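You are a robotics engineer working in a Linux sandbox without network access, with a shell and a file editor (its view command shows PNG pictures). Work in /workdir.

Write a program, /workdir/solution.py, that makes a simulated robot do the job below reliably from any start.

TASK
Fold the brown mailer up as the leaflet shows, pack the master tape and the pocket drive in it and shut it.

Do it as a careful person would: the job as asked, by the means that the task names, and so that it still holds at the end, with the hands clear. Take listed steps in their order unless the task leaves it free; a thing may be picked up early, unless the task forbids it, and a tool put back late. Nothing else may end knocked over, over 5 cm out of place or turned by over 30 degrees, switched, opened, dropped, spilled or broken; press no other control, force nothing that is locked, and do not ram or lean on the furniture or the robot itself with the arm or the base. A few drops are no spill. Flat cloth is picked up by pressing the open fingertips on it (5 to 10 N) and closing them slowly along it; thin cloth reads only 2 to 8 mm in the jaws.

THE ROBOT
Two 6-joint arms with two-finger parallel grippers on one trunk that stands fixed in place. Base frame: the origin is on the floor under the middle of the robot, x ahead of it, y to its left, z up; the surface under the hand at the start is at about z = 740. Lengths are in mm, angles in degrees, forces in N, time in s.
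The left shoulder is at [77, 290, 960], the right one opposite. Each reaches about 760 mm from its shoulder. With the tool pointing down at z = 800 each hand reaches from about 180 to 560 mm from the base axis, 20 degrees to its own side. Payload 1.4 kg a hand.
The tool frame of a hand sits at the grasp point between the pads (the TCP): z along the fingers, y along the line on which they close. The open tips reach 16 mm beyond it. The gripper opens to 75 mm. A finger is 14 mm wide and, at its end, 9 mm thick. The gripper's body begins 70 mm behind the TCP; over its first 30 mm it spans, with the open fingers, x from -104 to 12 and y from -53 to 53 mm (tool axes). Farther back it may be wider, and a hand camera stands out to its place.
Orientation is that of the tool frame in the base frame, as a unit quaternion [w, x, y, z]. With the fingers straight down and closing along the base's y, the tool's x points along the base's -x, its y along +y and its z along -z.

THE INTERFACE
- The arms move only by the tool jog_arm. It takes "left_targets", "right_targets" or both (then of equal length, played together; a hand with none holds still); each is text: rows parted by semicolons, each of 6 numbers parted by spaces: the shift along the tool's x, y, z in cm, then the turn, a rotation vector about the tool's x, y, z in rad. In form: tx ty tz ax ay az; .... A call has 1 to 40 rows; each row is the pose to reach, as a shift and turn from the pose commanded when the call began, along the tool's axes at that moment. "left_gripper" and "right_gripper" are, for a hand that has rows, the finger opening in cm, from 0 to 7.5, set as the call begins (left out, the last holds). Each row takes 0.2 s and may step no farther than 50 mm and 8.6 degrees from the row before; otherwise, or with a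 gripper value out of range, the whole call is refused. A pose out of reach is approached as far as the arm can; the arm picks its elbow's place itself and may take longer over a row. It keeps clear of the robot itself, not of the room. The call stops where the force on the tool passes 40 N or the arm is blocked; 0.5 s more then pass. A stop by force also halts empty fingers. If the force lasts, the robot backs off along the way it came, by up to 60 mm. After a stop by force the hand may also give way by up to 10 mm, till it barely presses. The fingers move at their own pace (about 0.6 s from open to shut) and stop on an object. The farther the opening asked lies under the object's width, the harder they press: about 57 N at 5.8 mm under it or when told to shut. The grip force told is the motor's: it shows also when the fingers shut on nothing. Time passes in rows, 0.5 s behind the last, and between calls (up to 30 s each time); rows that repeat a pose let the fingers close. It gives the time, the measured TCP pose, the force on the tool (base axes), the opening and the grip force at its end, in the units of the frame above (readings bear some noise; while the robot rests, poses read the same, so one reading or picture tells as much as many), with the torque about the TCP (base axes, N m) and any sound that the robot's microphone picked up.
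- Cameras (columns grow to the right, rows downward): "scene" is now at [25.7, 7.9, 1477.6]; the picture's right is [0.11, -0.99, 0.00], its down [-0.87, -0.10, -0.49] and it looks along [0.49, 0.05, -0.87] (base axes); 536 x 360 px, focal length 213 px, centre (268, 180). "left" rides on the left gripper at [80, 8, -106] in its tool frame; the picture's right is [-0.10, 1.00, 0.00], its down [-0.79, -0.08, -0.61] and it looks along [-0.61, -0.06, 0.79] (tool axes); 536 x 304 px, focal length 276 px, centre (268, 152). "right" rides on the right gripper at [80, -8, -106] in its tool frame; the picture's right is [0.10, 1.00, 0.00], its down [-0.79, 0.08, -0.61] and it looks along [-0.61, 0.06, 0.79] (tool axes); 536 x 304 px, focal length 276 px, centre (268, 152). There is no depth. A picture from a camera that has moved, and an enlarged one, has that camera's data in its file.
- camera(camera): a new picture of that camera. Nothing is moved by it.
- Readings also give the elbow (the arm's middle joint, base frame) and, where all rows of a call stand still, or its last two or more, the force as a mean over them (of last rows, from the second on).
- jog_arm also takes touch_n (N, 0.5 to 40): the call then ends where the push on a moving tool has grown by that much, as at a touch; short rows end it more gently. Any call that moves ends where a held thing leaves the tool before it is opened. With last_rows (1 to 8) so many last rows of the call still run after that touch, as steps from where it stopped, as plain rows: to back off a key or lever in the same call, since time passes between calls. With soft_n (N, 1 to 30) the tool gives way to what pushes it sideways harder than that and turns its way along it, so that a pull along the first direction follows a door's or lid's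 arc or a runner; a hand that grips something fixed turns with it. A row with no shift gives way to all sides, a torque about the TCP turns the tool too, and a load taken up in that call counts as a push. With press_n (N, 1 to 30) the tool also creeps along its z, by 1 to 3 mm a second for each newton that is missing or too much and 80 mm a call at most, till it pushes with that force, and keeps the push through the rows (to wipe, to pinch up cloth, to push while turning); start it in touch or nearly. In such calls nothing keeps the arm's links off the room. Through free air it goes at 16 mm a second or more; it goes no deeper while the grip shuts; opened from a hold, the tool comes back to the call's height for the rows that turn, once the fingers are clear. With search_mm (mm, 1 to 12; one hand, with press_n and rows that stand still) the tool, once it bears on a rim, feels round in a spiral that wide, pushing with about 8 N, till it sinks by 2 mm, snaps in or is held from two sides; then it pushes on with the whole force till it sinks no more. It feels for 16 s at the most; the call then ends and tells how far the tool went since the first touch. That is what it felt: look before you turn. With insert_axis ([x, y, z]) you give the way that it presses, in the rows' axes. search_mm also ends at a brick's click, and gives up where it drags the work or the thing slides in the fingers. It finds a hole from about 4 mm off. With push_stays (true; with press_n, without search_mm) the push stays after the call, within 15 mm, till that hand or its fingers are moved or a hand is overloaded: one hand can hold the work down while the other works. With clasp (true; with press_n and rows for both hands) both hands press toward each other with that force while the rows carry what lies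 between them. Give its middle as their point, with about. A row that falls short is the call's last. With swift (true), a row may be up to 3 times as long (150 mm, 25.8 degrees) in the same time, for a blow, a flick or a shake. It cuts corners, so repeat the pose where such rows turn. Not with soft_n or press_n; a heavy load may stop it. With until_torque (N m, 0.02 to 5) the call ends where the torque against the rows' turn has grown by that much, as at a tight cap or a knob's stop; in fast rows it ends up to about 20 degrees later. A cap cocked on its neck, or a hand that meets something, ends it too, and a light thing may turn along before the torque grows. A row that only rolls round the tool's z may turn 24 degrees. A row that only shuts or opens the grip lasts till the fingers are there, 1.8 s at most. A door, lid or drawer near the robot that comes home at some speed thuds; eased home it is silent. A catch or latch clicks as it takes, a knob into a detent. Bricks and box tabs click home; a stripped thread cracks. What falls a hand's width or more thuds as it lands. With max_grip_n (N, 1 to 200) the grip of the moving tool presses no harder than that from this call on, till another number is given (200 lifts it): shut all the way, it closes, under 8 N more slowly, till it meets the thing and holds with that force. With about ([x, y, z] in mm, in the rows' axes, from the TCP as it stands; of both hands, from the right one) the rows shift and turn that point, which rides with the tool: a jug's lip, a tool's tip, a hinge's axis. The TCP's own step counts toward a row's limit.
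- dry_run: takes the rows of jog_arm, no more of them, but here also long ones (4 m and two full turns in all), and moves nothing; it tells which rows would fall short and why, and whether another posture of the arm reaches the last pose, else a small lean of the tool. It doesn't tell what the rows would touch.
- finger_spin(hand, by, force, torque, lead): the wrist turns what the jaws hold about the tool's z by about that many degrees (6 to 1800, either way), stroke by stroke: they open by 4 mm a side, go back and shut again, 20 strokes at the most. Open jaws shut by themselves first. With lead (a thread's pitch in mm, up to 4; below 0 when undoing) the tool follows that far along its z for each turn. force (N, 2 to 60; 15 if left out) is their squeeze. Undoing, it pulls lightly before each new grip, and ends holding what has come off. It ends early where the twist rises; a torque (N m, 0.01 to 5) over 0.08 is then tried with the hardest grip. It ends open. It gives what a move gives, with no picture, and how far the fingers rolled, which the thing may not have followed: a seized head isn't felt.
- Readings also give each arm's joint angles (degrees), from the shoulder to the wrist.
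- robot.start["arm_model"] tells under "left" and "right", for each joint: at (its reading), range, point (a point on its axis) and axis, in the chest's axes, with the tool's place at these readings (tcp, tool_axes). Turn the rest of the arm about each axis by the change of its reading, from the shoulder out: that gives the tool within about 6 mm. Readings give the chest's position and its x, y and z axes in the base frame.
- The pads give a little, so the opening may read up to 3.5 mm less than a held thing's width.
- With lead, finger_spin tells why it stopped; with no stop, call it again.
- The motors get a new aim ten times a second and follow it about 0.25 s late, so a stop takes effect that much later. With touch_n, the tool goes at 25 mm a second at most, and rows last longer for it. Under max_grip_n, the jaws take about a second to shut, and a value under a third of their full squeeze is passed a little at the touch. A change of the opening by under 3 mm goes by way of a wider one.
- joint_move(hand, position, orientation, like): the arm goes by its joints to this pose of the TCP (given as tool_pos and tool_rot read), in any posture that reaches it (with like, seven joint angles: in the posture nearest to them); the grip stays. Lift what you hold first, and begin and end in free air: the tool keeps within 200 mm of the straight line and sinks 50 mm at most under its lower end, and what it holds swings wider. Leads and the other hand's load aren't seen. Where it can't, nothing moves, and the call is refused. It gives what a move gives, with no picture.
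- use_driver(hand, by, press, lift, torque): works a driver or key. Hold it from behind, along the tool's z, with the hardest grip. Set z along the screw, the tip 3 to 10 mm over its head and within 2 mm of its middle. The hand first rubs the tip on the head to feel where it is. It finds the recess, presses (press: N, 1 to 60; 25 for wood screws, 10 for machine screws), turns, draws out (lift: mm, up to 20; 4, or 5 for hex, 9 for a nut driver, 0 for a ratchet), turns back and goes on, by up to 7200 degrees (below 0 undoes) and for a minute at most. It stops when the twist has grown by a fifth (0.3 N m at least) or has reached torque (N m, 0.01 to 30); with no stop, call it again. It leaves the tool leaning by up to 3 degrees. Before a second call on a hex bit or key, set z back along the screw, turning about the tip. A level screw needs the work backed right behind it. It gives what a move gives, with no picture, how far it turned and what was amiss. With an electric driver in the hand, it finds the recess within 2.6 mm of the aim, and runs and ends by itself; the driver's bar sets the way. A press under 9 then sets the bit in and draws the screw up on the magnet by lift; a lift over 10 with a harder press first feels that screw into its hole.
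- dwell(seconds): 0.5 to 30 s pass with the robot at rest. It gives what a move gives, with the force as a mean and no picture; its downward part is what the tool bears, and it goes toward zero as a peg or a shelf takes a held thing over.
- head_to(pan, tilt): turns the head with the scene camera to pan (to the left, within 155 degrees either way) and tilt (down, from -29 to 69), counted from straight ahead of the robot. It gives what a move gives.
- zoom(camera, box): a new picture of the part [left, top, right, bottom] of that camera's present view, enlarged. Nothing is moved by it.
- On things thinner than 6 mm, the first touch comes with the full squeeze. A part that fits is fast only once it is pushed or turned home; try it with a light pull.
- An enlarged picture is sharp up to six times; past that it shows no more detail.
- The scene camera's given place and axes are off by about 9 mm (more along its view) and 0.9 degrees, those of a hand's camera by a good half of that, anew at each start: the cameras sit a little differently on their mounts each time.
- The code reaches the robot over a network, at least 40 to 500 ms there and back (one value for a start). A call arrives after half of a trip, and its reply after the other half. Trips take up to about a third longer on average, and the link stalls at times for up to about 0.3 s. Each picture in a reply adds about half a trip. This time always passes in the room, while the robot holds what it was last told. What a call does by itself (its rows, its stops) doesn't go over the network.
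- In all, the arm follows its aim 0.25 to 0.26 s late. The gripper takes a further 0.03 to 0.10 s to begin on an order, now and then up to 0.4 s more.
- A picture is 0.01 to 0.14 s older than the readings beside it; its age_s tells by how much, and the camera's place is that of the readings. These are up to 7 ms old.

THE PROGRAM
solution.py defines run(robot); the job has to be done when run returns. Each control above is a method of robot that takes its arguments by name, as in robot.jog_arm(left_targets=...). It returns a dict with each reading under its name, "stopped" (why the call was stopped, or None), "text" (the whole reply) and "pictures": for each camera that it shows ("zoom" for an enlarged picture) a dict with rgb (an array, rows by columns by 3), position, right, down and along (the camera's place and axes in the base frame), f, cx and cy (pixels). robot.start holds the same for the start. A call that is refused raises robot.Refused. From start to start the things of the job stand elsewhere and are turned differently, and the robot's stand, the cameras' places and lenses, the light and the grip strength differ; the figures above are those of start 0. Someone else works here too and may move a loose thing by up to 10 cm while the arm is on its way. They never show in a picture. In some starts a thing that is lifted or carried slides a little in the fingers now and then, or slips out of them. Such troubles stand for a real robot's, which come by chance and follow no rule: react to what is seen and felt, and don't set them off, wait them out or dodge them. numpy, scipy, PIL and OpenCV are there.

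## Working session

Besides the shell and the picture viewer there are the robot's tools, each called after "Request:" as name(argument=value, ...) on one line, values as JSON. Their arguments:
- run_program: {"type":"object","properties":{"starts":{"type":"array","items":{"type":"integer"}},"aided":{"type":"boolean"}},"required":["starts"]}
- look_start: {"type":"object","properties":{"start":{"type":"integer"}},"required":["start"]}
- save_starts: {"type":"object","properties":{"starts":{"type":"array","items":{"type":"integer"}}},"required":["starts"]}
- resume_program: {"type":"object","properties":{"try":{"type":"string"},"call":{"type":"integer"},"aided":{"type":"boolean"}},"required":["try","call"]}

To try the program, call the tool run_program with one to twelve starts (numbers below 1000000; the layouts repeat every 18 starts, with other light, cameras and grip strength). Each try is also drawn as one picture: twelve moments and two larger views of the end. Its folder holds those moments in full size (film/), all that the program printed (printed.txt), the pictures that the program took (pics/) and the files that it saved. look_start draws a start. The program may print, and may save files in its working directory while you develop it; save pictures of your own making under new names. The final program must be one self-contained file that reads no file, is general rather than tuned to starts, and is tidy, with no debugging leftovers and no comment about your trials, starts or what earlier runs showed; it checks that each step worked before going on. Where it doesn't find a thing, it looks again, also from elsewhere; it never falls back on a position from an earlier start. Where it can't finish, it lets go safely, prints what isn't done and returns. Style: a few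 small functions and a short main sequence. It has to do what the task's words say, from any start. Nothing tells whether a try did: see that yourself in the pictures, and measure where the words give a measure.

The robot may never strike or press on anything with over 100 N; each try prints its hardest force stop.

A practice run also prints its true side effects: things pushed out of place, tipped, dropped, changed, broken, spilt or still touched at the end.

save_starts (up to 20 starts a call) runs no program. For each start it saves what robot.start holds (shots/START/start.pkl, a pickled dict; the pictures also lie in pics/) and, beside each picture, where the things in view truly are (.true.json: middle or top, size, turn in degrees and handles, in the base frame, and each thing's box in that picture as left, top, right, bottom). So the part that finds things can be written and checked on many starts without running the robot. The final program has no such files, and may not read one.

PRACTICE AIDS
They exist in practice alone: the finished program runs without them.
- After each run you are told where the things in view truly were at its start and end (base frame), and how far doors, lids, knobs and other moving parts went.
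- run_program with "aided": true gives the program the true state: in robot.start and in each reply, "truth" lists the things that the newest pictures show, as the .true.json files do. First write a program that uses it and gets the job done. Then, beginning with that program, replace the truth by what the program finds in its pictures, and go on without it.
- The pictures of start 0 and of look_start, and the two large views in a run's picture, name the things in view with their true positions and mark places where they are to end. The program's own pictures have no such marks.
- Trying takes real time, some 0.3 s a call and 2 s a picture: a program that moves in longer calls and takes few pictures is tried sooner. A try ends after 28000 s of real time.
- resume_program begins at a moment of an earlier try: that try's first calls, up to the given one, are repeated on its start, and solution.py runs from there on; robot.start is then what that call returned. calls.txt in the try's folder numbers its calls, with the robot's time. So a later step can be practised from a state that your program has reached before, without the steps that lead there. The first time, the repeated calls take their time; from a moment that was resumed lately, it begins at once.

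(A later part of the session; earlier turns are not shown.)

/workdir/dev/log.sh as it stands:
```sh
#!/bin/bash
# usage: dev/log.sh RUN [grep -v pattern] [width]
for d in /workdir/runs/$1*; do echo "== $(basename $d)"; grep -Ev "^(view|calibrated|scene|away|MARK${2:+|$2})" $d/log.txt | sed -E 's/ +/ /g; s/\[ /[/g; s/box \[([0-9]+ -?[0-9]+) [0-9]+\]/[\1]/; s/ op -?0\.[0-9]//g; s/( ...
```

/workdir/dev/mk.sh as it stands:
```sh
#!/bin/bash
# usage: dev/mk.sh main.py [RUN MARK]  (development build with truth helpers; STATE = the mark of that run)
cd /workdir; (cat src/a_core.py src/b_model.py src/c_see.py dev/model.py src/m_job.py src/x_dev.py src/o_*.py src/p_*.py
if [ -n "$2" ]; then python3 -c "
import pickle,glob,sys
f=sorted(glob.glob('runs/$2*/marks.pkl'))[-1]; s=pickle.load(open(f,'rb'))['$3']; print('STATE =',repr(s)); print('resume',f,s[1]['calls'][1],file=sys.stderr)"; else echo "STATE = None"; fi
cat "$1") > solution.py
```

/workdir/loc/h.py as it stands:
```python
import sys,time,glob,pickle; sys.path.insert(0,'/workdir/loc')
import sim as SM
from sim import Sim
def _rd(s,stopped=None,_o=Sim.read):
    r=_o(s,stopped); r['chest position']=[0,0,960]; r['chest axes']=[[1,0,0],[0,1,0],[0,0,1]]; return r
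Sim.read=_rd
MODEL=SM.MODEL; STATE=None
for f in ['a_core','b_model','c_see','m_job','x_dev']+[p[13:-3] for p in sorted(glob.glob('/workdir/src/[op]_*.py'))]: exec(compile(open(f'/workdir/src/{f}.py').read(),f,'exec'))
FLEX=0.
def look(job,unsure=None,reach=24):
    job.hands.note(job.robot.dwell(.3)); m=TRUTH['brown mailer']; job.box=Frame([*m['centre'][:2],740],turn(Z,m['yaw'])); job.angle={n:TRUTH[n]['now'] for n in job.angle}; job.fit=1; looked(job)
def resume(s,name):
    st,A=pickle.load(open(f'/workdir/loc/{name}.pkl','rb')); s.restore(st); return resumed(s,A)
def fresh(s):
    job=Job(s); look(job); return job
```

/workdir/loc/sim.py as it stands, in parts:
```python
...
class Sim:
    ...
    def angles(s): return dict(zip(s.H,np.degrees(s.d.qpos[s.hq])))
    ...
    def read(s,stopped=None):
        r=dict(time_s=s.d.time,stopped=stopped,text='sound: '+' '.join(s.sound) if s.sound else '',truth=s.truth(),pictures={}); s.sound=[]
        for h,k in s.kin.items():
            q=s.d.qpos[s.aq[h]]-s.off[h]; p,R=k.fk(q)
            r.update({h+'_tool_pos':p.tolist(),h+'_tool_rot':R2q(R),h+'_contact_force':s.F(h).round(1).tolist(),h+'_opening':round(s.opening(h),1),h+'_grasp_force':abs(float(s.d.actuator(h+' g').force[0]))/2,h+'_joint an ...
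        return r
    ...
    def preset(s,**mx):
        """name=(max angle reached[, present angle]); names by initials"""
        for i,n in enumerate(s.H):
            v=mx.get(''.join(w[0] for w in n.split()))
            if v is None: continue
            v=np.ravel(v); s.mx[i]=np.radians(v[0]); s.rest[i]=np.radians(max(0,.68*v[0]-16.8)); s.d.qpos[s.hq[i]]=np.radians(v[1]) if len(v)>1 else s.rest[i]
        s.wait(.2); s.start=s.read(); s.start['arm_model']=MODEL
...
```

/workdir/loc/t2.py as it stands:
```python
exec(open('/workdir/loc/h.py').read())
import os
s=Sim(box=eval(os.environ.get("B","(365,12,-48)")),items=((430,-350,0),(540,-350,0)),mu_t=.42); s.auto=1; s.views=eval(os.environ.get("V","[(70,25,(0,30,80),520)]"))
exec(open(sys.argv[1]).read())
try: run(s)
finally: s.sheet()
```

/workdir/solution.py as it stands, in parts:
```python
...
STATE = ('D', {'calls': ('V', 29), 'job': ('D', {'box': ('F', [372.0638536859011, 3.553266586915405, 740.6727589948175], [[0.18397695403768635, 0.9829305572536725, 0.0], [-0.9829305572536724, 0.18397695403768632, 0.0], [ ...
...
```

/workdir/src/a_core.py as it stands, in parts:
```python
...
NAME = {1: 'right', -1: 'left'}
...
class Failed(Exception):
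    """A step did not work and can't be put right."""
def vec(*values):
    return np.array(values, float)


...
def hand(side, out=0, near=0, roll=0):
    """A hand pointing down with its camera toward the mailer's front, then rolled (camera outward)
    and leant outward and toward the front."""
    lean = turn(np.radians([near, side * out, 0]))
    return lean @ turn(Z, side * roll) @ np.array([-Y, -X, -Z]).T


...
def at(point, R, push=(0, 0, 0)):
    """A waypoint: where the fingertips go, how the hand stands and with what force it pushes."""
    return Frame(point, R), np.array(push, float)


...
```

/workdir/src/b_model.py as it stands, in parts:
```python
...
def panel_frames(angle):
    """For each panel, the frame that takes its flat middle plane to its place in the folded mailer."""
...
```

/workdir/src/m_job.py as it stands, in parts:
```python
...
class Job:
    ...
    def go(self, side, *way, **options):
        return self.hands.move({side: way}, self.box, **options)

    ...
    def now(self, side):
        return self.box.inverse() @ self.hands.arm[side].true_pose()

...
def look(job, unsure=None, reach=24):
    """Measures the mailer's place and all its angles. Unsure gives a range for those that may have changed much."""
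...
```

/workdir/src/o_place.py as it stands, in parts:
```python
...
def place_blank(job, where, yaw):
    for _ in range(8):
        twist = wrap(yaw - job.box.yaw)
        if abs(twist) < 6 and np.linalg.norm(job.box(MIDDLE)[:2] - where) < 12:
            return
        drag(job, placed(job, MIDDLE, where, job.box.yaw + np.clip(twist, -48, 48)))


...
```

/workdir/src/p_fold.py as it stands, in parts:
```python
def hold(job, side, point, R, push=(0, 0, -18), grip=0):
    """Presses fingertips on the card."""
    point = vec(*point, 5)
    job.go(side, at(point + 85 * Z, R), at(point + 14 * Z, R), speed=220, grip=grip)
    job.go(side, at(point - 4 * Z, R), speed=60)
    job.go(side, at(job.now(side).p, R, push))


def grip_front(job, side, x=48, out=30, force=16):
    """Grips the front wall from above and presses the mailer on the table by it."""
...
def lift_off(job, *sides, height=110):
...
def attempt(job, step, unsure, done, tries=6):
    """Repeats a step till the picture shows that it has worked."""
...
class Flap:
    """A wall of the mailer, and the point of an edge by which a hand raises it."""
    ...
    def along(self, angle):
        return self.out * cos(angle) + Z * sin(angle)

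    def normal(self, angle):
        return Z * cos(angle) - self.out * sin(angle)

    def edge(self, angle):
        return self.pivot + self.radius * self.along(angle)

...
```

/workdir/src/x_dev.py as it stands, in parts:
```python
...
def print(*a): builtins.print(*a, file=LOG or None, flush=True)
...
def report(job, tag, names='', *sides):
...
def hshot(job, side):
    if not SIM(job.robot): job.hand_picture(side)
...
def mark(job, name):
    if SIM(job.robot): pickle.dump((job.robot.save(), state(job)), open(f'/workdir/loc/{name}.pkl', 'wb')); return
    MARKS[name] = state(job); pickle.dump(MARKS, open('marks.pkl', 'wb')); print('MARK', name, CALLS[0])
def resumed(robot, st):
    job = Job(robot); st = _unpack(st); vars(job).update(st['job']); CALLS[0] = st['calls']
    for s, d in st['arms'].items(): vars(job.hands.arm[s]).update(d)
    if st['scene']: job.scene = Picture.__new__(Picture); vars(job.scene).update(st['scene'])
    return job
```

Request:
resume_program(try="023_start12", call=29, aided=true)

```text
start 12: the program ran to its end; ended at 405 s after 130 calls; force stops 0; side effects: none; picture: runs/036_start12/film.png
truly, at the start (base frame, mm): brown mailer middle [378.0, 2.0, 741.0], turned -80.0 degrees; master tape middle [363.0, -278.0, 748.0], turned -73.0 degrees; brown mailer inside top [382.0, 3.0, 743.0], turned -80.0 degrees; pocket drive middle [552.0, -222.0, 748.0], turned 9.0 degrees; brown mailer left outer wall middle [358.0, 114.0, 741.0], turned to -0.0 degrees (shut 90.0, open 0.0); brown mailer left front ear middle [280.0, 89.0, 741.0], turned to -0.0 degrees (shut 90.0, open 0.0); brown mailer left wall top middle [352.0, 148.0, 741.0], turned to -0.0 degrees (shut 90.0, open 0.0); brown mailer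 left inner wall middle [346.0, 180.0, 741.0], turned to -0.0 degrees (shut 90.0, open 0.0); brown mailer front wall middle [298.0, -12.0, 741.0], turned to 0.0 degrees (shut 90.0, open 0.0); brown mailer left back ear middle [439.0, 117.0, 741.0], turned to 0.0 degrees (shut 90.0, open 0.0); brown mailer back wall middle [459.0, 17.0, 741.0], turned to -0.0 degrees (shut 90.0, open 0.0); brown mailer right inner wall middle [410.0, -176.0, 741.0], turned to -0.0 degrees (shut 90.0, open 0.0); brown mailer right front ear middle [317.0, -113.0, 741.0], turned to -0.0 degrees (shut 90.0, open 0.0); brown mailer right wall top middle [404.0, -143.0, 741.0], turned to -0.0 degrees (shut 90.0, open 0.0); brown mailer right outer wall middle [398.0, -110.0, 741.0], turned to -0.0 degrees (shut 90.0, open 0.0); brown mailer left lid wing middle [521.0, 124.0, 741.0], turned to 0.0 degrees (shut 90.0, open 0.0)
truly, at the end (base frame, mm): brown mailer middle [402.0, 0.0, 741.0], turned -91.0 degrees; master tape middle [363.0, -278.0, 748.0], turned -73.0 degrees; brown mailer inside top [406.0, 0.0, 743.0], turned -91.0 degrees; pocket drive middle [517.0, -176.0, 748.0], turned 5.0 degrees; brown mailer right inner wall middle [399.0, -181.0, 743.0], turned to -0.0 degrees (shut 90.0, open 0.0); brown mailer left inner wall middle [404.0, 181.0, 743.0], turned to -0.0 degrees (shut 90.0, open 0.0); green synth lead middle [378.0, 412.0, 743.0]; brown mailer right wall top middle [400.0, -148.0, 742.0], turned to 0.8 degrees (shut 90.0, open 0.0); brown mailer left wall top middle [403.0, 148.0, 742.0], turned to 0.5 degrees (shut 90.0, open 0.0); brown mailer left front ear middle [365.0, 80.0, 775.0], turned to 91.9 degrees (shut 90.0, open 0.0); brown mailer right front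 ear middle [364.0, -79.0, 775.0], turned to 91.7 degrees (shut 90.0, open 0.0); brown mailer left lid wing middle [486.0, 91.0, 848.0], turned to 25.3 degrees (shut 90.0, open 0.0); brown mailer right lid wing middle [493.0, -95.0, 845.0], turned to 0.1 degrees (shut 90.0, open 0.0); brown mailer left outer wall middle [403.0, 114.0, 742.0], turned to 0.6 degrees (shut 90.0, open 0.0); brown mailer right outer wall middle [400.0, -114.0, 742.0], turned to 0.7 degrees (shut 90.0, open 0.0); green plug middle [473.0, 391.0, 746.0], turned -90.0 degrees
truly, parts that move: brown mailer left outer wall turns from 90 (shut) to 0 (open) degrees: -0 at the start, -0 to 0.8 on the way, 0.6 at the end; brown mailer left front ear turns from 90 (shut) to 0 (open) degrees: -0 at the start, -5.9 to 160.9 on the way, 91.9 at the end; brown mailer left wall top turns from 90 (shut) to 0 (open) degrees: -0 at the start, -0 to 0.6 on the way, 0.5 at the end; brown mailer left inner wall turns from 90 (shut) to 0 (open) degrees: -0 at the start, -0 to -0 on the way, -0 at the end; brown mailer front wall turns from 90 (shut) to 0 (open) degrees: 0 at the start, 0 to 139 on the way, 75.2 at the end; brown mailer left back ear turns from 90 (shut) to 0 (open) degrees: 0 at the start, -1.2 to 136.6 on the way, 78.1 at the end; brown mailer back wall turns from 90 (shut) to 0 (open) degrees: -0 at the start, -0 to 77.7 on the way, 68.3 at the end; brown mailer right inner wall turns from 90 (shut) to 0 (open) degrees: -0 at the start, -0 to -0 on the way, -0 at the end
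```

```bash
cd /workdir; dev/log.sh 036 'xxx' 190
```

```text
== 036_start12
dragged #32 t=65 [375 11] -53/0 R [104 -25 4] F [-0 2 -6] L [-119 76 1] F [-1 -1 -4]
look #37 fit 0.90 box [368 12 740] -52 err [-6 1 ] 0 tilt 0 
dragged #40 t=82 [366 9] -49/0 R [68 -70 3] F [-0 -1 -5] L [-107 82 3] F [-1 -1 -4]
look #43 fit 0.93 box [360 10 740] -48 err [-5 1] 0 tilt 0 
touch #49 t=103 [366 9] -49/0 fw=-0 R [28 -119 -2] F [-0 7 -2] L [1 21 2] F [1 -3 -17]
lift #50 t=106 [367 9] -48/0 fw=46 R [29 -100 41] F [0 8 -1] L [1 22 2] F [1 -3 -17]
look #54 fit 0.87 box [361 10 740] -48 err [-5 1] -0 tilt 0 fw=19(19)
over #60 t=139 [367 9] -48/0 fw=139 l=0 llw=0 R [27 -15 34 ] F [-0 3 -5] L [-9 61 2] F [0 -2 -14]
rest #61 t=142 [367 9] -48/0 fw=74 l=0 llw=0 R [26 -88 76] F [0 -1 2] L [-9 61 2] F [0 -2 -14]
look #64 fit 0.77 box [361 10 740] -48 err [-5 1] 0 tilt 0 fw=74(74)
over #70 t=176 [367 9] -48/0 fw=139 l=0 llw=0 R [27 -17 33] F [-0 3 -5] L [-7 62 2] F [0 -2 -13]
rest #71 t=178 [367 9] -48/0 fw=83 l=0 llw=0 R [25 -84 79 ] F [0 -0 1] L [-7 62 2] F [0 -2 -13]
look #74 fit 0.82 box [361 10 740] -48 err [-5 1] 0 tilt 0 fw=82(83)
look #78 fit 0.73 box [361 10 740] -48 err [-6 1] -0 tilt 0 fw=82(83)
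touch #81 t=203 [367 9] -48/0 bw=0 L [-88 204 -2] F [1 -6 -3] R [-19 4 6] F [-0 2 -18 ]
lift #82 t=207 [367 9] -48/0 bw=3 L [-83 120 108] F [0 -0 1] R [-19 4 6] F [-0 2 -18 ]
look #85 fit 0.76 box [361 10 740] -48 err [-5 1] 0 tilt 0 fw=82(82)
look #89 fit 0.83 box [362 10 740] -47 err [-4 1] 0 tilt 3 fw=86(82)
look #93 fit 0.77 box [361 10 740] -48 err [-6 1] -0 tilt 0 fw=82(82)
touch #96 t=238 [367 9] -48/0 bw=4 L [-88 204 -2] F [2 -6 -3] R [-19 8 6] F [-0 2 -17]
lift #97 t=241 [367 9] -48/0 bw=42 L [-87 146 114] F [1 -5 -1] R [-19 8 6] F [-0 2 -17]
look #100 fit 0.69 box [361 10 740] -48 err [-5 1] -0 tilt 0 fw=82(82) bw=10(11)
over #107 t=273 [366 9] -48/0 bw=12? l=8 llw=39 L [-97 -54 70] F [0 -0 -1] R [135 1 3] F [-0 -0 -16] LIMIT {'right': (40, [20.0, 90.0, 5.0, 88.0, 67.0, -24])}
rest #108 t=275 [366 9] -48/0 bw=78 l=1 llw=26 L [-93 127 152] F [-1 -0 2] R [135 1 3] F [-0 -0 -16]
look #111 fit 0.50 box [360 10 740] -47 err [-5 1] 0 tilt 0 fw=79(80?) bw=79(78)
carried #116 t=296 [384 -1] -90/0 L [-25 -55 34 ] F [0 -0 0] op 2.1
look #121 fit 0.60 box [378 0 740] -90 err [-5 1] -0 tilt 0 fw=78(79?) bw=76(76?)
grip #125 t=313 [385 -1] -91/0 fw=78 L [-45 -60 35] F [2 3 -14] op 2.4
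ear #128 t=326 [386 -1] -91/0 rbe=136 fw=78 bw=67 R [59 39 25] F [-2 1 -0] L [-46 -59 35] F [2 3 -14] op 2.4
rest #130 t=328 [386 -1] -91/0 rbe=78 fw=78 bw=67 R [118 18 91] F [3 -1 2] L [-46 -59 35] F [2 3 -14] op 2.4
ear #133 t=342 [391 2] -89/0 rfe=159 fw=78 bw=67 R [57 -31 19] F [-3 -1 -2] L [-47 -56 35] F [2 2 -13] op 2.4
rest #135 t=345 [391 2] -89/0 rfe=92 fw=77 bw=67 R [122 -19 90] F [0 -0 1] L [-47 -56 35] F [1 2 -13] op 2.4
look #140 fit 0.62 box [385 3 740] -88 err [-5 1] 0 tilt 0 fw=77(78?) bw=68(67?) rfe=90(92) rbe=77(78?)
grip #144 t=365 [390 3] -89/0 fw=77 R [47 -58 35] F [-1 3 -15] op 2.4
ear #147 t=377 [392 1] -90/1 lbe=136 fw=78 bw=68 L [-63 41 24] F [4 1 -0] R [47 -57 35] F [-1 2 -15] op 2.4
rest #149 t=380 [392 1] -90/0 lbe=78 fw=77 bw=68 L [-122 21 96] F [-0 -0 0] R [47 -56 35] F [-1 2 -15 ] op 2.4
ear #152 t=394 [399 -1] -91/0 lfe=160 fw=76 bw=68 L [-58 -32 21 ] F [3 -0 -3] R [47 -52 35] F [-1 1 -13] op 2.4
rest #154 t=397 [399 -1] -91/0 lfe=92 fw=76 bw=68 L [-122 -18 91] F [-0 -0 1] R [47 -52 35] F [-1 1 -13] op 2.4
look #159 fit 0.65 box [395 1 740] -90 err [-6 1] 0 tilt 0 fw=75(75?) bw=68(68?) rfe=91(92) rbe=77(78?) lfe=94(92) lbe=78(78?)
```

```bash
cd /workdir
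cat >> src/p_fold.py <<'E'


def by_inner_finger(side, point, R, opening, push=(0, 0, 0)):
    """The waypoint that puts the middle of the inner finger's tip on a point."""
    return at(point + R @ (0, -side * (opening / 2 + 4), 4), R, push)


def roll_side(job, side):
    """Raises a side flap by its end, rolls it over the ears and squeezes it till its tab clicks into the slot."""
    names = [NAME[side] + part for part in (' outer wall', ' wall top', ' inner wall')]
    out, opening = side * X, 62

    def pushing(outer, bend, reach, y, stance, across, along):
        frame = panel_frames(dict(zip(names, (outer, bend / 2, bend / 2))))[names[2]]
        return by_inner_finger(side, frame((side * (151 + reach), y, -6.5)), hand(side, *stance), opening, frame.R @ (across * Z - along * out))
    grip_front(job, -side, 42, 35)
    R, beside = hand(side), vec(side * 218, -27, 4)
    job.go(side, *[by_inner_finger(side, beside + z * Z, R, opening) for z in (70, 12)], speed=220, grip=opening)
    job.go(side, *[by_inner_finger(side, beside - 3 * Z, R, opening, push) for push in (0 * Z, -3 * Z)], speed=40)
    start = job.now(side).p - 4 * out
    job.go(side, *[at(start, R, -share * 6 * out - 3 * Z) for share in np.linspace(.3, 1, 6)])
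    report(job, 'touch', ' '.join(map(ini, names)), side, -side)
    flap = Flap(names[0], side, (side * 83.3, -27), (side * 209.5, -27), 160)
    offset = job.now(side).p - flap.edge(0)
    if abs(offset @ out - opening / 2 - 7) > 9:
        raise Failed('the fingers missed the edge of the ' + flap.name)
    job.go(side, *[at(flap.edge(a) + offset, R, flap.force * min(1, a / 12) * flap.normal(a) - SQUEEZE * flap.along(a)) for a in (0, 3, 10, 20, 30, 40, 50)], speed=80)
    report(job, 'lift', ' '.join(map(ini, names)), side, -side)
    for step in ((50, 20, 52, -22, (0, 10), 1.5, 2), (65, 20, 46, -15, (5, 20), 1.7, 1), (80, 22, 42, -8, (10, 28), 2, 0), (90, 35, 42, 0, (15, 30), 3, 0),
                 (90, 60, 42, 0, (18, 30), 3.3, 0), (90, 90, 42, 0, (18, 30), 3.3, 0), (90, 115, 42, 0, (12, 30), 3.3, -1.3), (90, 135, 42, 0, (6, 30), 3.3, -2), (90, 152, 42, 0, (0, 30), 3.3, -2)):
        job.go(side, pushing(*step), speed=60)
        report(job, 'roll%d' % (step[0] + step[1]), ' '.join(map(ini, names)), side)
    lift_off(job, -side)
    R = hand(side, 0, 30)
    for gap in (48, 34, 22, 14, 0):
        job.go(side, *[at((side * 79, 0, 16), R, -3 * Z)] * 2, grip=gap)
        report(job, 'shut%d clicks %d' % (gap, job.hands.clicks), ' '.join(map(ini, names)) + ' fw bw', side)
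    job.go(side, *[at((side * 79, 0, 18), R)] * 2, grip=34)
    report(job, 'open', ' '.join(map(ini, names)) + ' fw bw', side)


SQUEEZE = 4
E
cat > dev/m12.py <<'E'
def run(robot):
    job = resume(robot, 'earsleft'); robot.preset(bw=(135, 70)); robot.rest[robot.H.index('back wall')] = np.radians(72); look(job)
    for side in (1,):
        parts = {NAME[side] + part: (0, 110) for part in (' outer wall', ' wall top', ' inner wall')}
        attempt(job, lambda job: roll_side(job, side), parts, lambda: min(job.angle[n] for n in parts) > 70, 1); mark(job, 'side' + NAME[side])
E
time V="[(0,8,(90,0,70),400)]" python3 loc/t2.py dev/m12.py 2>&1 | sed -E 's/ +/ /g' | cut -c1-250
```

```text
look #108 fit 1.00 box [389.4 -0.2 740. ] -89.9 err [0. 0.] 0.0 tilt 0 fw=80(80) bw=70(70) rfe=82(82) rbe=72(72) lfe=90(90) lbe=72(72)
touch #115 t=225 box [394 1 742] -89/0 row=0 rwt=0 riw=0 R [247.4 -25.6 0.6] F [-5.3 0. -3.2] op 61.9 L [-39.9 -53.5 36.9] F [ 1.4 2. -14.2] op 2.8 NEAR L.f|fw R.f|riw
lift #116 t=228 box [394 1 742] -89/0 row=-0 rwt=0 riw=0 R [187.7 -23.6 90.8] F [0.1 0. 2.1] op 62.0 L [-40.1 -53.7 36.5] F [ 1.4 2. -14. ] op 2.9 NEAR L.f|fw R.f|riw
roll70 #117 t=229 box [394 1 742] -90/0 row=-0 rwt=0 riw=0 R [175.9 -20.9 95. ] F [ 0.1 0.4 -0. ] op 62.0 NEAR L.f|fw
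roll85 #118 t=230 box [394 2 742] -89/0 row=-0 rwt=-0 riw=-0 R [148.7 -13.1 101.3] F [0. 0.3 0.1] op 62.0 NEAR L.f|fw
roll102 #119 t=231 box [394 1 742] -90/0 row=0 rwt=0 riw=0 R [116.6 -3.8 102.9] F [0. 0.3 0.3] op 62.0 NEAR L.f|fw
roll125 #120 t=232 box [394 2 742] -90/0 row=-0 rwt=-0 riw=-0 R [89. 3.4 98.2] F [-1.7 1. -2.8] op 62.0 NEAR L.f|fw
roll150 #121 t=233 box [394 2 742] -89/0 row=0 rwt=0 riw=0 R [80.6 -1.2 77.6] F [-1.8 0.9 -2.9] op 62.0 NEAR L.f|fw
roll180 #122 t=234 box [394 1 742] -90/0 row=0 rwt=-0 riw=-0 R [79. -6.3 50.4] F [-1. 1.3 -3.1] op 62.0 NEAR L.f|fw
roll205 #123 t=235 box [394 2 742] -90/0 row=0 rwt=-0 riw=-0 R [82.9 -9.8 31.8] F [ 0. 0.3 -1.1] op 62.0 NEAR L.f|fw
roll225 #124 t=236 box [393 1 742] -90/0 row=-0 rwt=0 riw=-0 R [ 94. -12.1 20.1] F [ 0.2 0.2 -0.8] op 62.0 NEAR L.f|fw
roll242 #125 t=237 box [393 1 742] -90/0 row=0 rwt=-0 riw=-0 R [108.1 -12.9 14.7] F [ 0.3 0.1 -0.4] op 62.0 NEAR L.f|fw
shut48 clicks 0 #129 t=242 box [394 1 742] -90/0 row=0 rwt=-0 riw=-0 fw=80 bw=70 R [ 91.6 -11.1 7.7] F [-0.7 0.3 -1.3] op 48.0 NEAR L.f|fw R.f|rfe R.f|row
shut34 clicks 0 #130 t=243 box [394 1 742] -90/0 row=0 rwt=-0 riw=-0 fw=80 bw=70 R [ 91.5 -11.1 7.7] F [-0.7 0.3 -1.2] op 34.0 NEAR R.f|row
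shut22 clicks 0 #131 t=244 box [394 1 742] -90/0 row=0 rwt=-0 riw=-0 fw=80 bw=70 R [ 91.4 -11. 7.8] F [-0.7 0.3 -1.2] op 22.0 NEAR R.f|rfe R.f|row
shut14 clicks 0 #132 t=245 box [393 0 742] -89/0 row=0 rwt=-0 riw=-0 fw=79 bw=70 R [ 90.8 -10.9 7.8] F [-0.6 0.3 -1.2] op 14.0 NEAR R.f|rfe R.f|row
shut0 clicks 0 #133 t=246 box [399 -6 742] -92/0 row=-0 rwt=0 riw=0 fw=79 bw=71 R [83.2 -9.2 8.5] F [ 0.3 0.2 -0.5] op 0.0 NEAR R.f|rfe R.f|row
open #134 t=247 box [400 -4 742] -92/0 row=0 rwt=-0 riw=0 fw=80 bw=70 R [82.2 -5.9 12.6] F [ 0.2 -0.1 2. ] op 34.0 NEAR R.f|rfe R.f|row
away #138 t=254 box [400 -4 742] -92/0 
look #139 fit 1.00 box [399.7 -4. 740. ] -91.9 err [0. 0.] 0.0 tilt 0 fw=80(80) bw=70(70) rfe=82(82) rbe=72(72) lfe=90(90) lbe=72(72)
Traceback (most recent call last):
 File "/workdir/loc/t2.py", line 5, in <module>
 try: run(s)
 ~~~^^^
 File "<string>", line 5, in run
 File "p_fold", line 46, in attempt
Failed: the right outer wall and the right wall top and the right inner wall did not fold
real	0m29.127s
user	0m28.699s
sys	0m0.231s
```

View /workdir/pics/s.png

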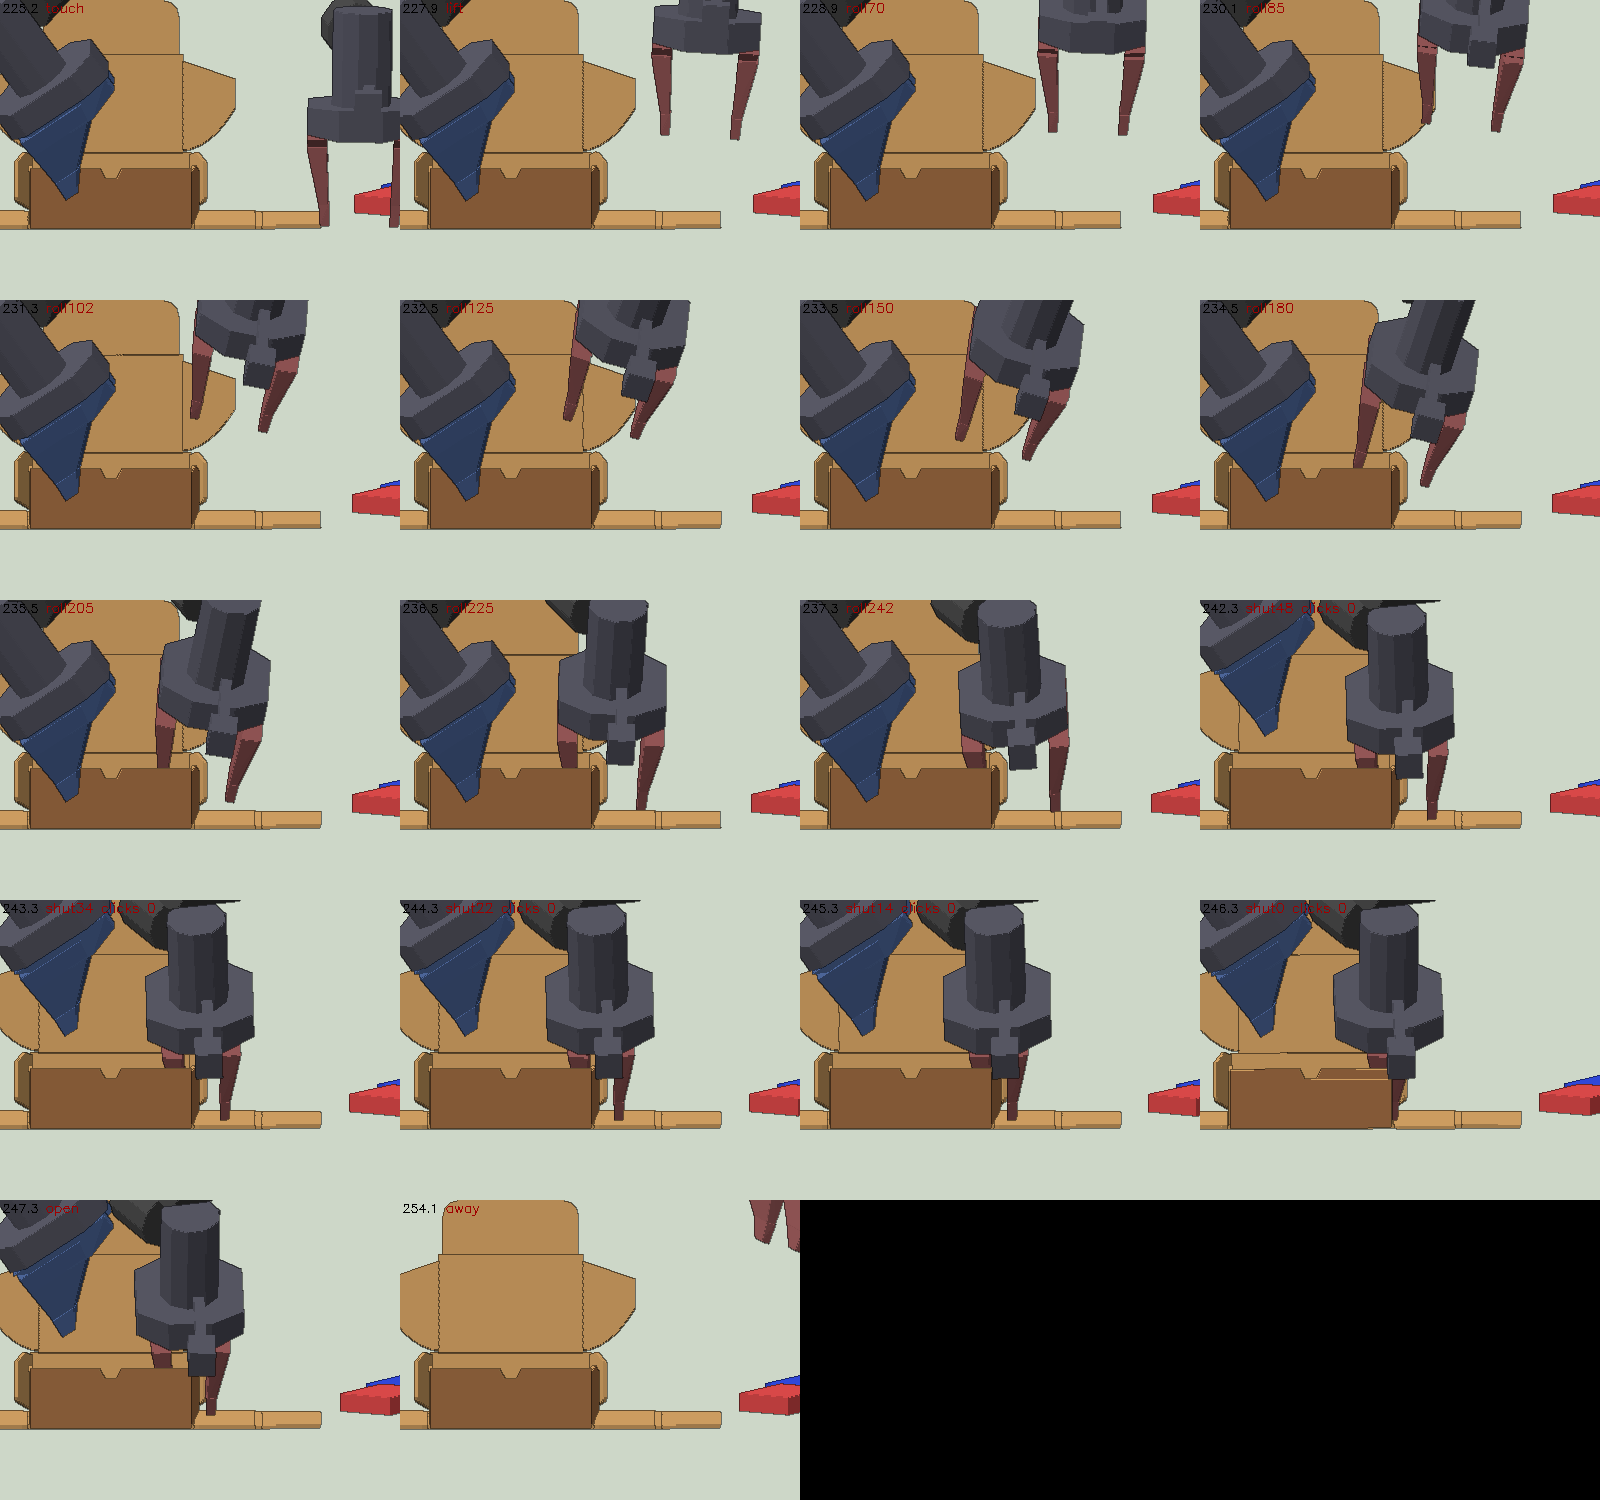

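```bash
cd /workdir; python3 - <<'E'
p='src/p_fold.py'; s=open(p).read()
s=s.replace("    grip_front(job, -side, 42, 35)\n    R, beside = hand(side), ","""    if job.angle['front wall'] > 50: grip_front(job, -side, 42, 35)
    else: hold(job, -side, (-side * 45, -10), hand(-side, out=35, roll=90))
    R, beside = hand(side, -3), """)
s=s.replace("""    report(job, 'lift', ' '.join(map(ini, names)), side, -side)
    for step""","""    report(job, 'lift', ' '.join(map(ini, names)), side, -side); hshot(job, -side)
    for step""")
s=s.replace("""    job.go(side, *[at(flap.edge(a) + offset, R, flap.force * min(1, a / 12) * flap.normal(a) - SQUEEZE * flap.along(a)) for a in (0, 3, 10, 20, 30, 40, 50)], speed=80)
""","""    for angles in ((0, 3, 10), (20,), (30,), (40, 50)):
        job.go(side, *[at(flap.edge(a) + offset, R, flap.force * min(1, a / 12) * flap.normal(a) - np.interp(a, [3, 15], [6, SQUEEZE]) * flap.along(a)) for a in angles], speed=80)
        report(job, 'lift%d' % angles[-1], ' '.join(map(ini, names)), side)
""")
s=s.replace("""        report(job, 'roll%d' % (step[0] + step[1]), ' '.join(map(ini, names)), side)
""","""        report(job, 'roll%d' % (step[0] + step[1]), ' '.join(map(ini, names)), side)
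        if step[1] in (35, 90, 135): hshot(job, -side)
""")
s=s.replace("""' fw bw', side)
    job.go(side, *[at((side * 79, 0, 18)""","""' fw bw', side)
        if gap in (34, 0): hshot(job, side)
    job.go(side, *[at((side * 79, 0, 18)""")
open(p,'w').write(s)
E
cat > dev/m11.py <<'E'
def run(robot):
    global SQUEEZE
    job = resumed(robot, STATE)
    place_blank(job, (425, 0), -90)
    for side, SQUEEZE in ((1, 4), (-1, 3)):
        parts = {NAME[side] + part: (0, 110) for part in (' outer wall', ' wall top', ' inner wall')}
        try: attempt(job, lambda job: roll_side(job, side), parts, lambda: min(job.angle[n] for n in parts) > 70, 1)
        except Failed as e: print(e)
E
dev/mk.sh dev/m11.py 023 cal
```

```text
resume runs/023_start12/marks.pkl 29
```

Request:
resume_program(try="023_start12", call=29, aided=true)

```text
start 12: the program ran to its end; ended at 139 s after 47 calls; force stops 0; side effects: none; picture: runs/037_start12/film.png
truly, at the start (base frame, mm): brown mailer middle [378.0, 2.0, 741.0], turned -80.0 degrees; master tape middle [363.0, -278.0, 748.0], turned -73.0 degrees; brown mailer inside top [382.0, 3.0, 743.0], turned -80.0 degrees; pocket drive middle [552.0, -222.0, 748.0], turned 9.0 degrees; brown mailer left outer wall middle [358.0, 114.0, 741.0], turned to -0.0 degrees (shut 90.0, open 0.0); brown mailer left front ear middle [280.0, 89.0, 741.0], turned to -0.0 degrees (shut 90.0, open 0.0); brown mailer left wall top middle [352.0, 148.0, 741.0], turned to -0.0 degrees (shut 90.0, open 0.0); brown mailer left inner wall middle [346.0, 180.0, 741.0], turned to -0.0 degrees (shut 90.0, open 0.0); brown mailer front wall middle [298.0, -12.0, 741.0], turned to 0.0 degrees (shut 90.0, open 0.0);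 brown mailer left back ear middle [439.0, 117.0, 741.0], turned to 0.0 degrees (shut 90.0, open 0.0); brown mailer back wall middle [459.0, 17.0, 741.0], turned to -0.0 degrees (shut 90.0, open 0.0); brown mailer right inner wall middle [410.0, -176.0, 741.0], turned to -0.0 degrees (shut 90.0, open 0.0); brown mailer right front ear middle [317.0, -113.0, 741.0], turned to -0.0 degrees (shut 90.0, open 0.0); brown mailer right wall top middle [404.0, -143.0, 741.0], turned to -0.0 degrees (shut 90.0, open 0.0); brown mailer right outer wall middle [398.0, -110.0, 741.0], turned to -0.0 degrees (shut 90.0, open 0.0); brown mailer left lid wing middle [521.0, 124.0, 741.0], turned to 0.0 degrees (shut 90.0, open 0.0)
truly, at the end (base frame, mm): brown mailer middle [385.0, -4.0, 742.0], turned -87.0 degrees; master tape middle [361.0, -262.0, 748.0], turned -73.0 degrees; brown mailer inside top [389.0, -4.0, 743.0], turned -87.0 degrees; pocket drive middle [552.0, -222.0, 748.0], turned 9.0 degrees; brown mailer left inner wall middle [376.0, 173.0, 766.0], turned to 0.5 degrees (shut 90.0, open 0.0); brown mailer right inner wall middle [394.0, -185.0, 742.0], turned to -0.0 degrees (shut 90.0, open 0.0); brown mailer left wall top middle [378.0, 142.0, 753.0], turned to 12.8 degrees (shut 90.0, open 0.0); brown mailer right wall top middle [393.0, -152.0, 742.0], turned to 0.3 degrees (shut 90.0, open 0.0); green synth lead middle [378.0, 412.0, 743.0]; brown mailer right front ear middle [310.0, -111.0, 742.0], turned to 0.0 degrees (shut 90.0, open 0.0); brown mailer left outer wall middle [380.0, 109.0, 747.0], turned to 10.0 degrees (shut 90.0, open 0.0); brown mailer right outer wall middle [391.0, -118.0, 742.0], turned to 0.0 degrees (shut 90.0, open 0.0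); brown mailer left front ear middle [300.0, 94.0, 742.0], turned to 0.0 degrees (shut 90.0, open 0.0); green plug middle [473.0, 391.0, 746.0], turned -90.0 degrees; green plug middle [473.0, 433.0, 746.0], turned -90.0 degrees; brown mailer left back ear middle [461.0, 102.0, 742.0], turned to 0.0 degrees (shut 90.0, open 0.0)
truly, parts that move: brown mailer left outer wall turns from 90 (shut) to 0 (open) degrees: -0 at the start, -0 to 35.1 on the way, 10 at the end; brown mailer left front ear turns from 90 (shut) to 0 (open) degrees: -0 at the start, -0 to -0 on the way, 0 at the end; brown mailer left wall top turns from 90 (shut) to 0 (open) degrees: -0 at the start, -0 to 30.7 on the way, 12.8 at the end; brown mailer left inner wall turns from 90 (shut) to 0 (open) degrees: -0 at the start, -0 to 15.8 on the way, 0.5 at the end; brown mailer front wall turns from 90 (shut) to 0 (open) degrees: 0 at the start, 0 to 0 on the way, 0 at the end; brown mailer left back ear turns from 90 (shut) to 0 (open) degrees: 0 at the start, 0 to 0 on the way, 0 at the end; brown mailer back wall turns from 90 (shut) to 0 (open) degrees: -0 at the start, -0 to -0 on the way, -0 at the end; brown mailer right inner wall turns from 90 (shut) to 0 (open) degrees: -0 at the start, -0 to -0 on the way, -0 at the end
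```

```bash
cd /workdir; dev/log.sh 037 'dragged' 150
```

```text
== 037_start12
look #37 fit 0.84 box [377 0 740] -87 err [-5 1] -0 tilt 0 
touch #43 t=86 [384 -1] -87/0 row=0 rwt=0 riw=-0 R [227 -22 15] F [-2 0 -4] op 62 L [-40 -10 4] F [-0 0 -17 ]
FAILED the fingers missed the edge of the right outer wall #43 t=86 [384 -1] -87/0 R [227 -22 15] F [-2 0 -4] op 62 L [-40 -10 4] F [-0 0 -17 ]
look #46 fit 0.85 box [378 -0 740] -87 err [-5 0] -0 tilt 0 
the right outer wall and the right wall top and the right inner wall did not fold
touch #52 t=106 [384 -1] -87/0 low=0 lwt=0 liw=-0 L [-247 -25 -1] F [5 0 -3] op 60 R [46 -8 4] F [-0 -0 -18]
lift10 #53 t=108 [384 -1] -87/0 low=5 lwt=5 liw=4 L [-246 -25 18] F [4 -0 1] op 61.0
lift20 #54 t=109 [384 -1] -87/0 low=11 lwt=10 liw=9 L [-239 -25 41] F [3 -0 0] op 61.0
lift30 #55 t=111 [384 -1] -87/0 low=17 lwt=13 liw=12 L [-230 -25 60] F [3 0 0] op 61.3
lift50 #56 t=112 [384 -1] -87/0 low=35 lwt=16 liw=14 L [-202 -25 92] F [2 -0 0] op 61.3
lift #56 t=112 [384 -1] -87/0 low=35 lwt=16 liw=14 L [-202 -25 92] F [2 -0 0] op 61 R [46 -9 4] F [-0 -0 -18]
roll70 #58 t=114 [384 -1] -87/0 low=34 lwt=31 liw=16 L [-184 -24 98 ] F [1 0 -2] op 61.1
roll85 #59 t=116 [384 -1] -87/0 low=12 lwt=13 liw=0 L [-147 -11 101] F [-0 -0 1] op 61.2
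roll102 #60 t=117 [384 -1] -87/0 low=12 lwt=13 liw=0 L [-115 -3 105 ] F [0 0 -0] op 61.2
roll125 #61 t=119 [384 -1] -87/0 low=12 lwt=13 liw=0 L [-86 1 97] F [0 0 -1] op 61.2
roll150 #63 t=121 [384 -1] -87/0 low=12 lwt=13 liw=0 L [-78 -3 76] F [0 0 -1] op 61.2
roll180 #64 t=122 [384 -1] -87/0 low=12 lwt=13 liw=0 L [-78 -8 47] F [-0 0 -0] op 61.2
roll205 #66 t=124 [384 -1] -87/0 low=12 lwt=13 liw=0 L [-83 -10 30] F [-0 -0 0] op 61.2
roll225 #67 t=125 [384 -1] -87/0 low=12 lwt=13 liw=0 L [-94 -11 18] F [-0 -0 0] op 61.2
roll242 #69 t=127 [384 -1] -87/0 low=10 lwt=13 liw=0 L [-105 -12 15 ] F [-0 0 -0] op 61.2
 TEXT#71 left hand out of reach, approached as far as the arm can: row 1 (row 1: the arm would meet the other arm; short by 3 mm and 0 degrees)
FAILED a move was cut short #71 t=130 [385 -4] -87/0 R [48 -12 106] F [0 0 0] L [-89 -10 10] F [0 0 0] op 48.2
look #76 fit 0.82 box [379 -2 740] -86 err [-5 1] 0 tilt 0 low=7(10) lwt=21(13)
the left outer wall and the left wall top and the left inner wall did not fold
```

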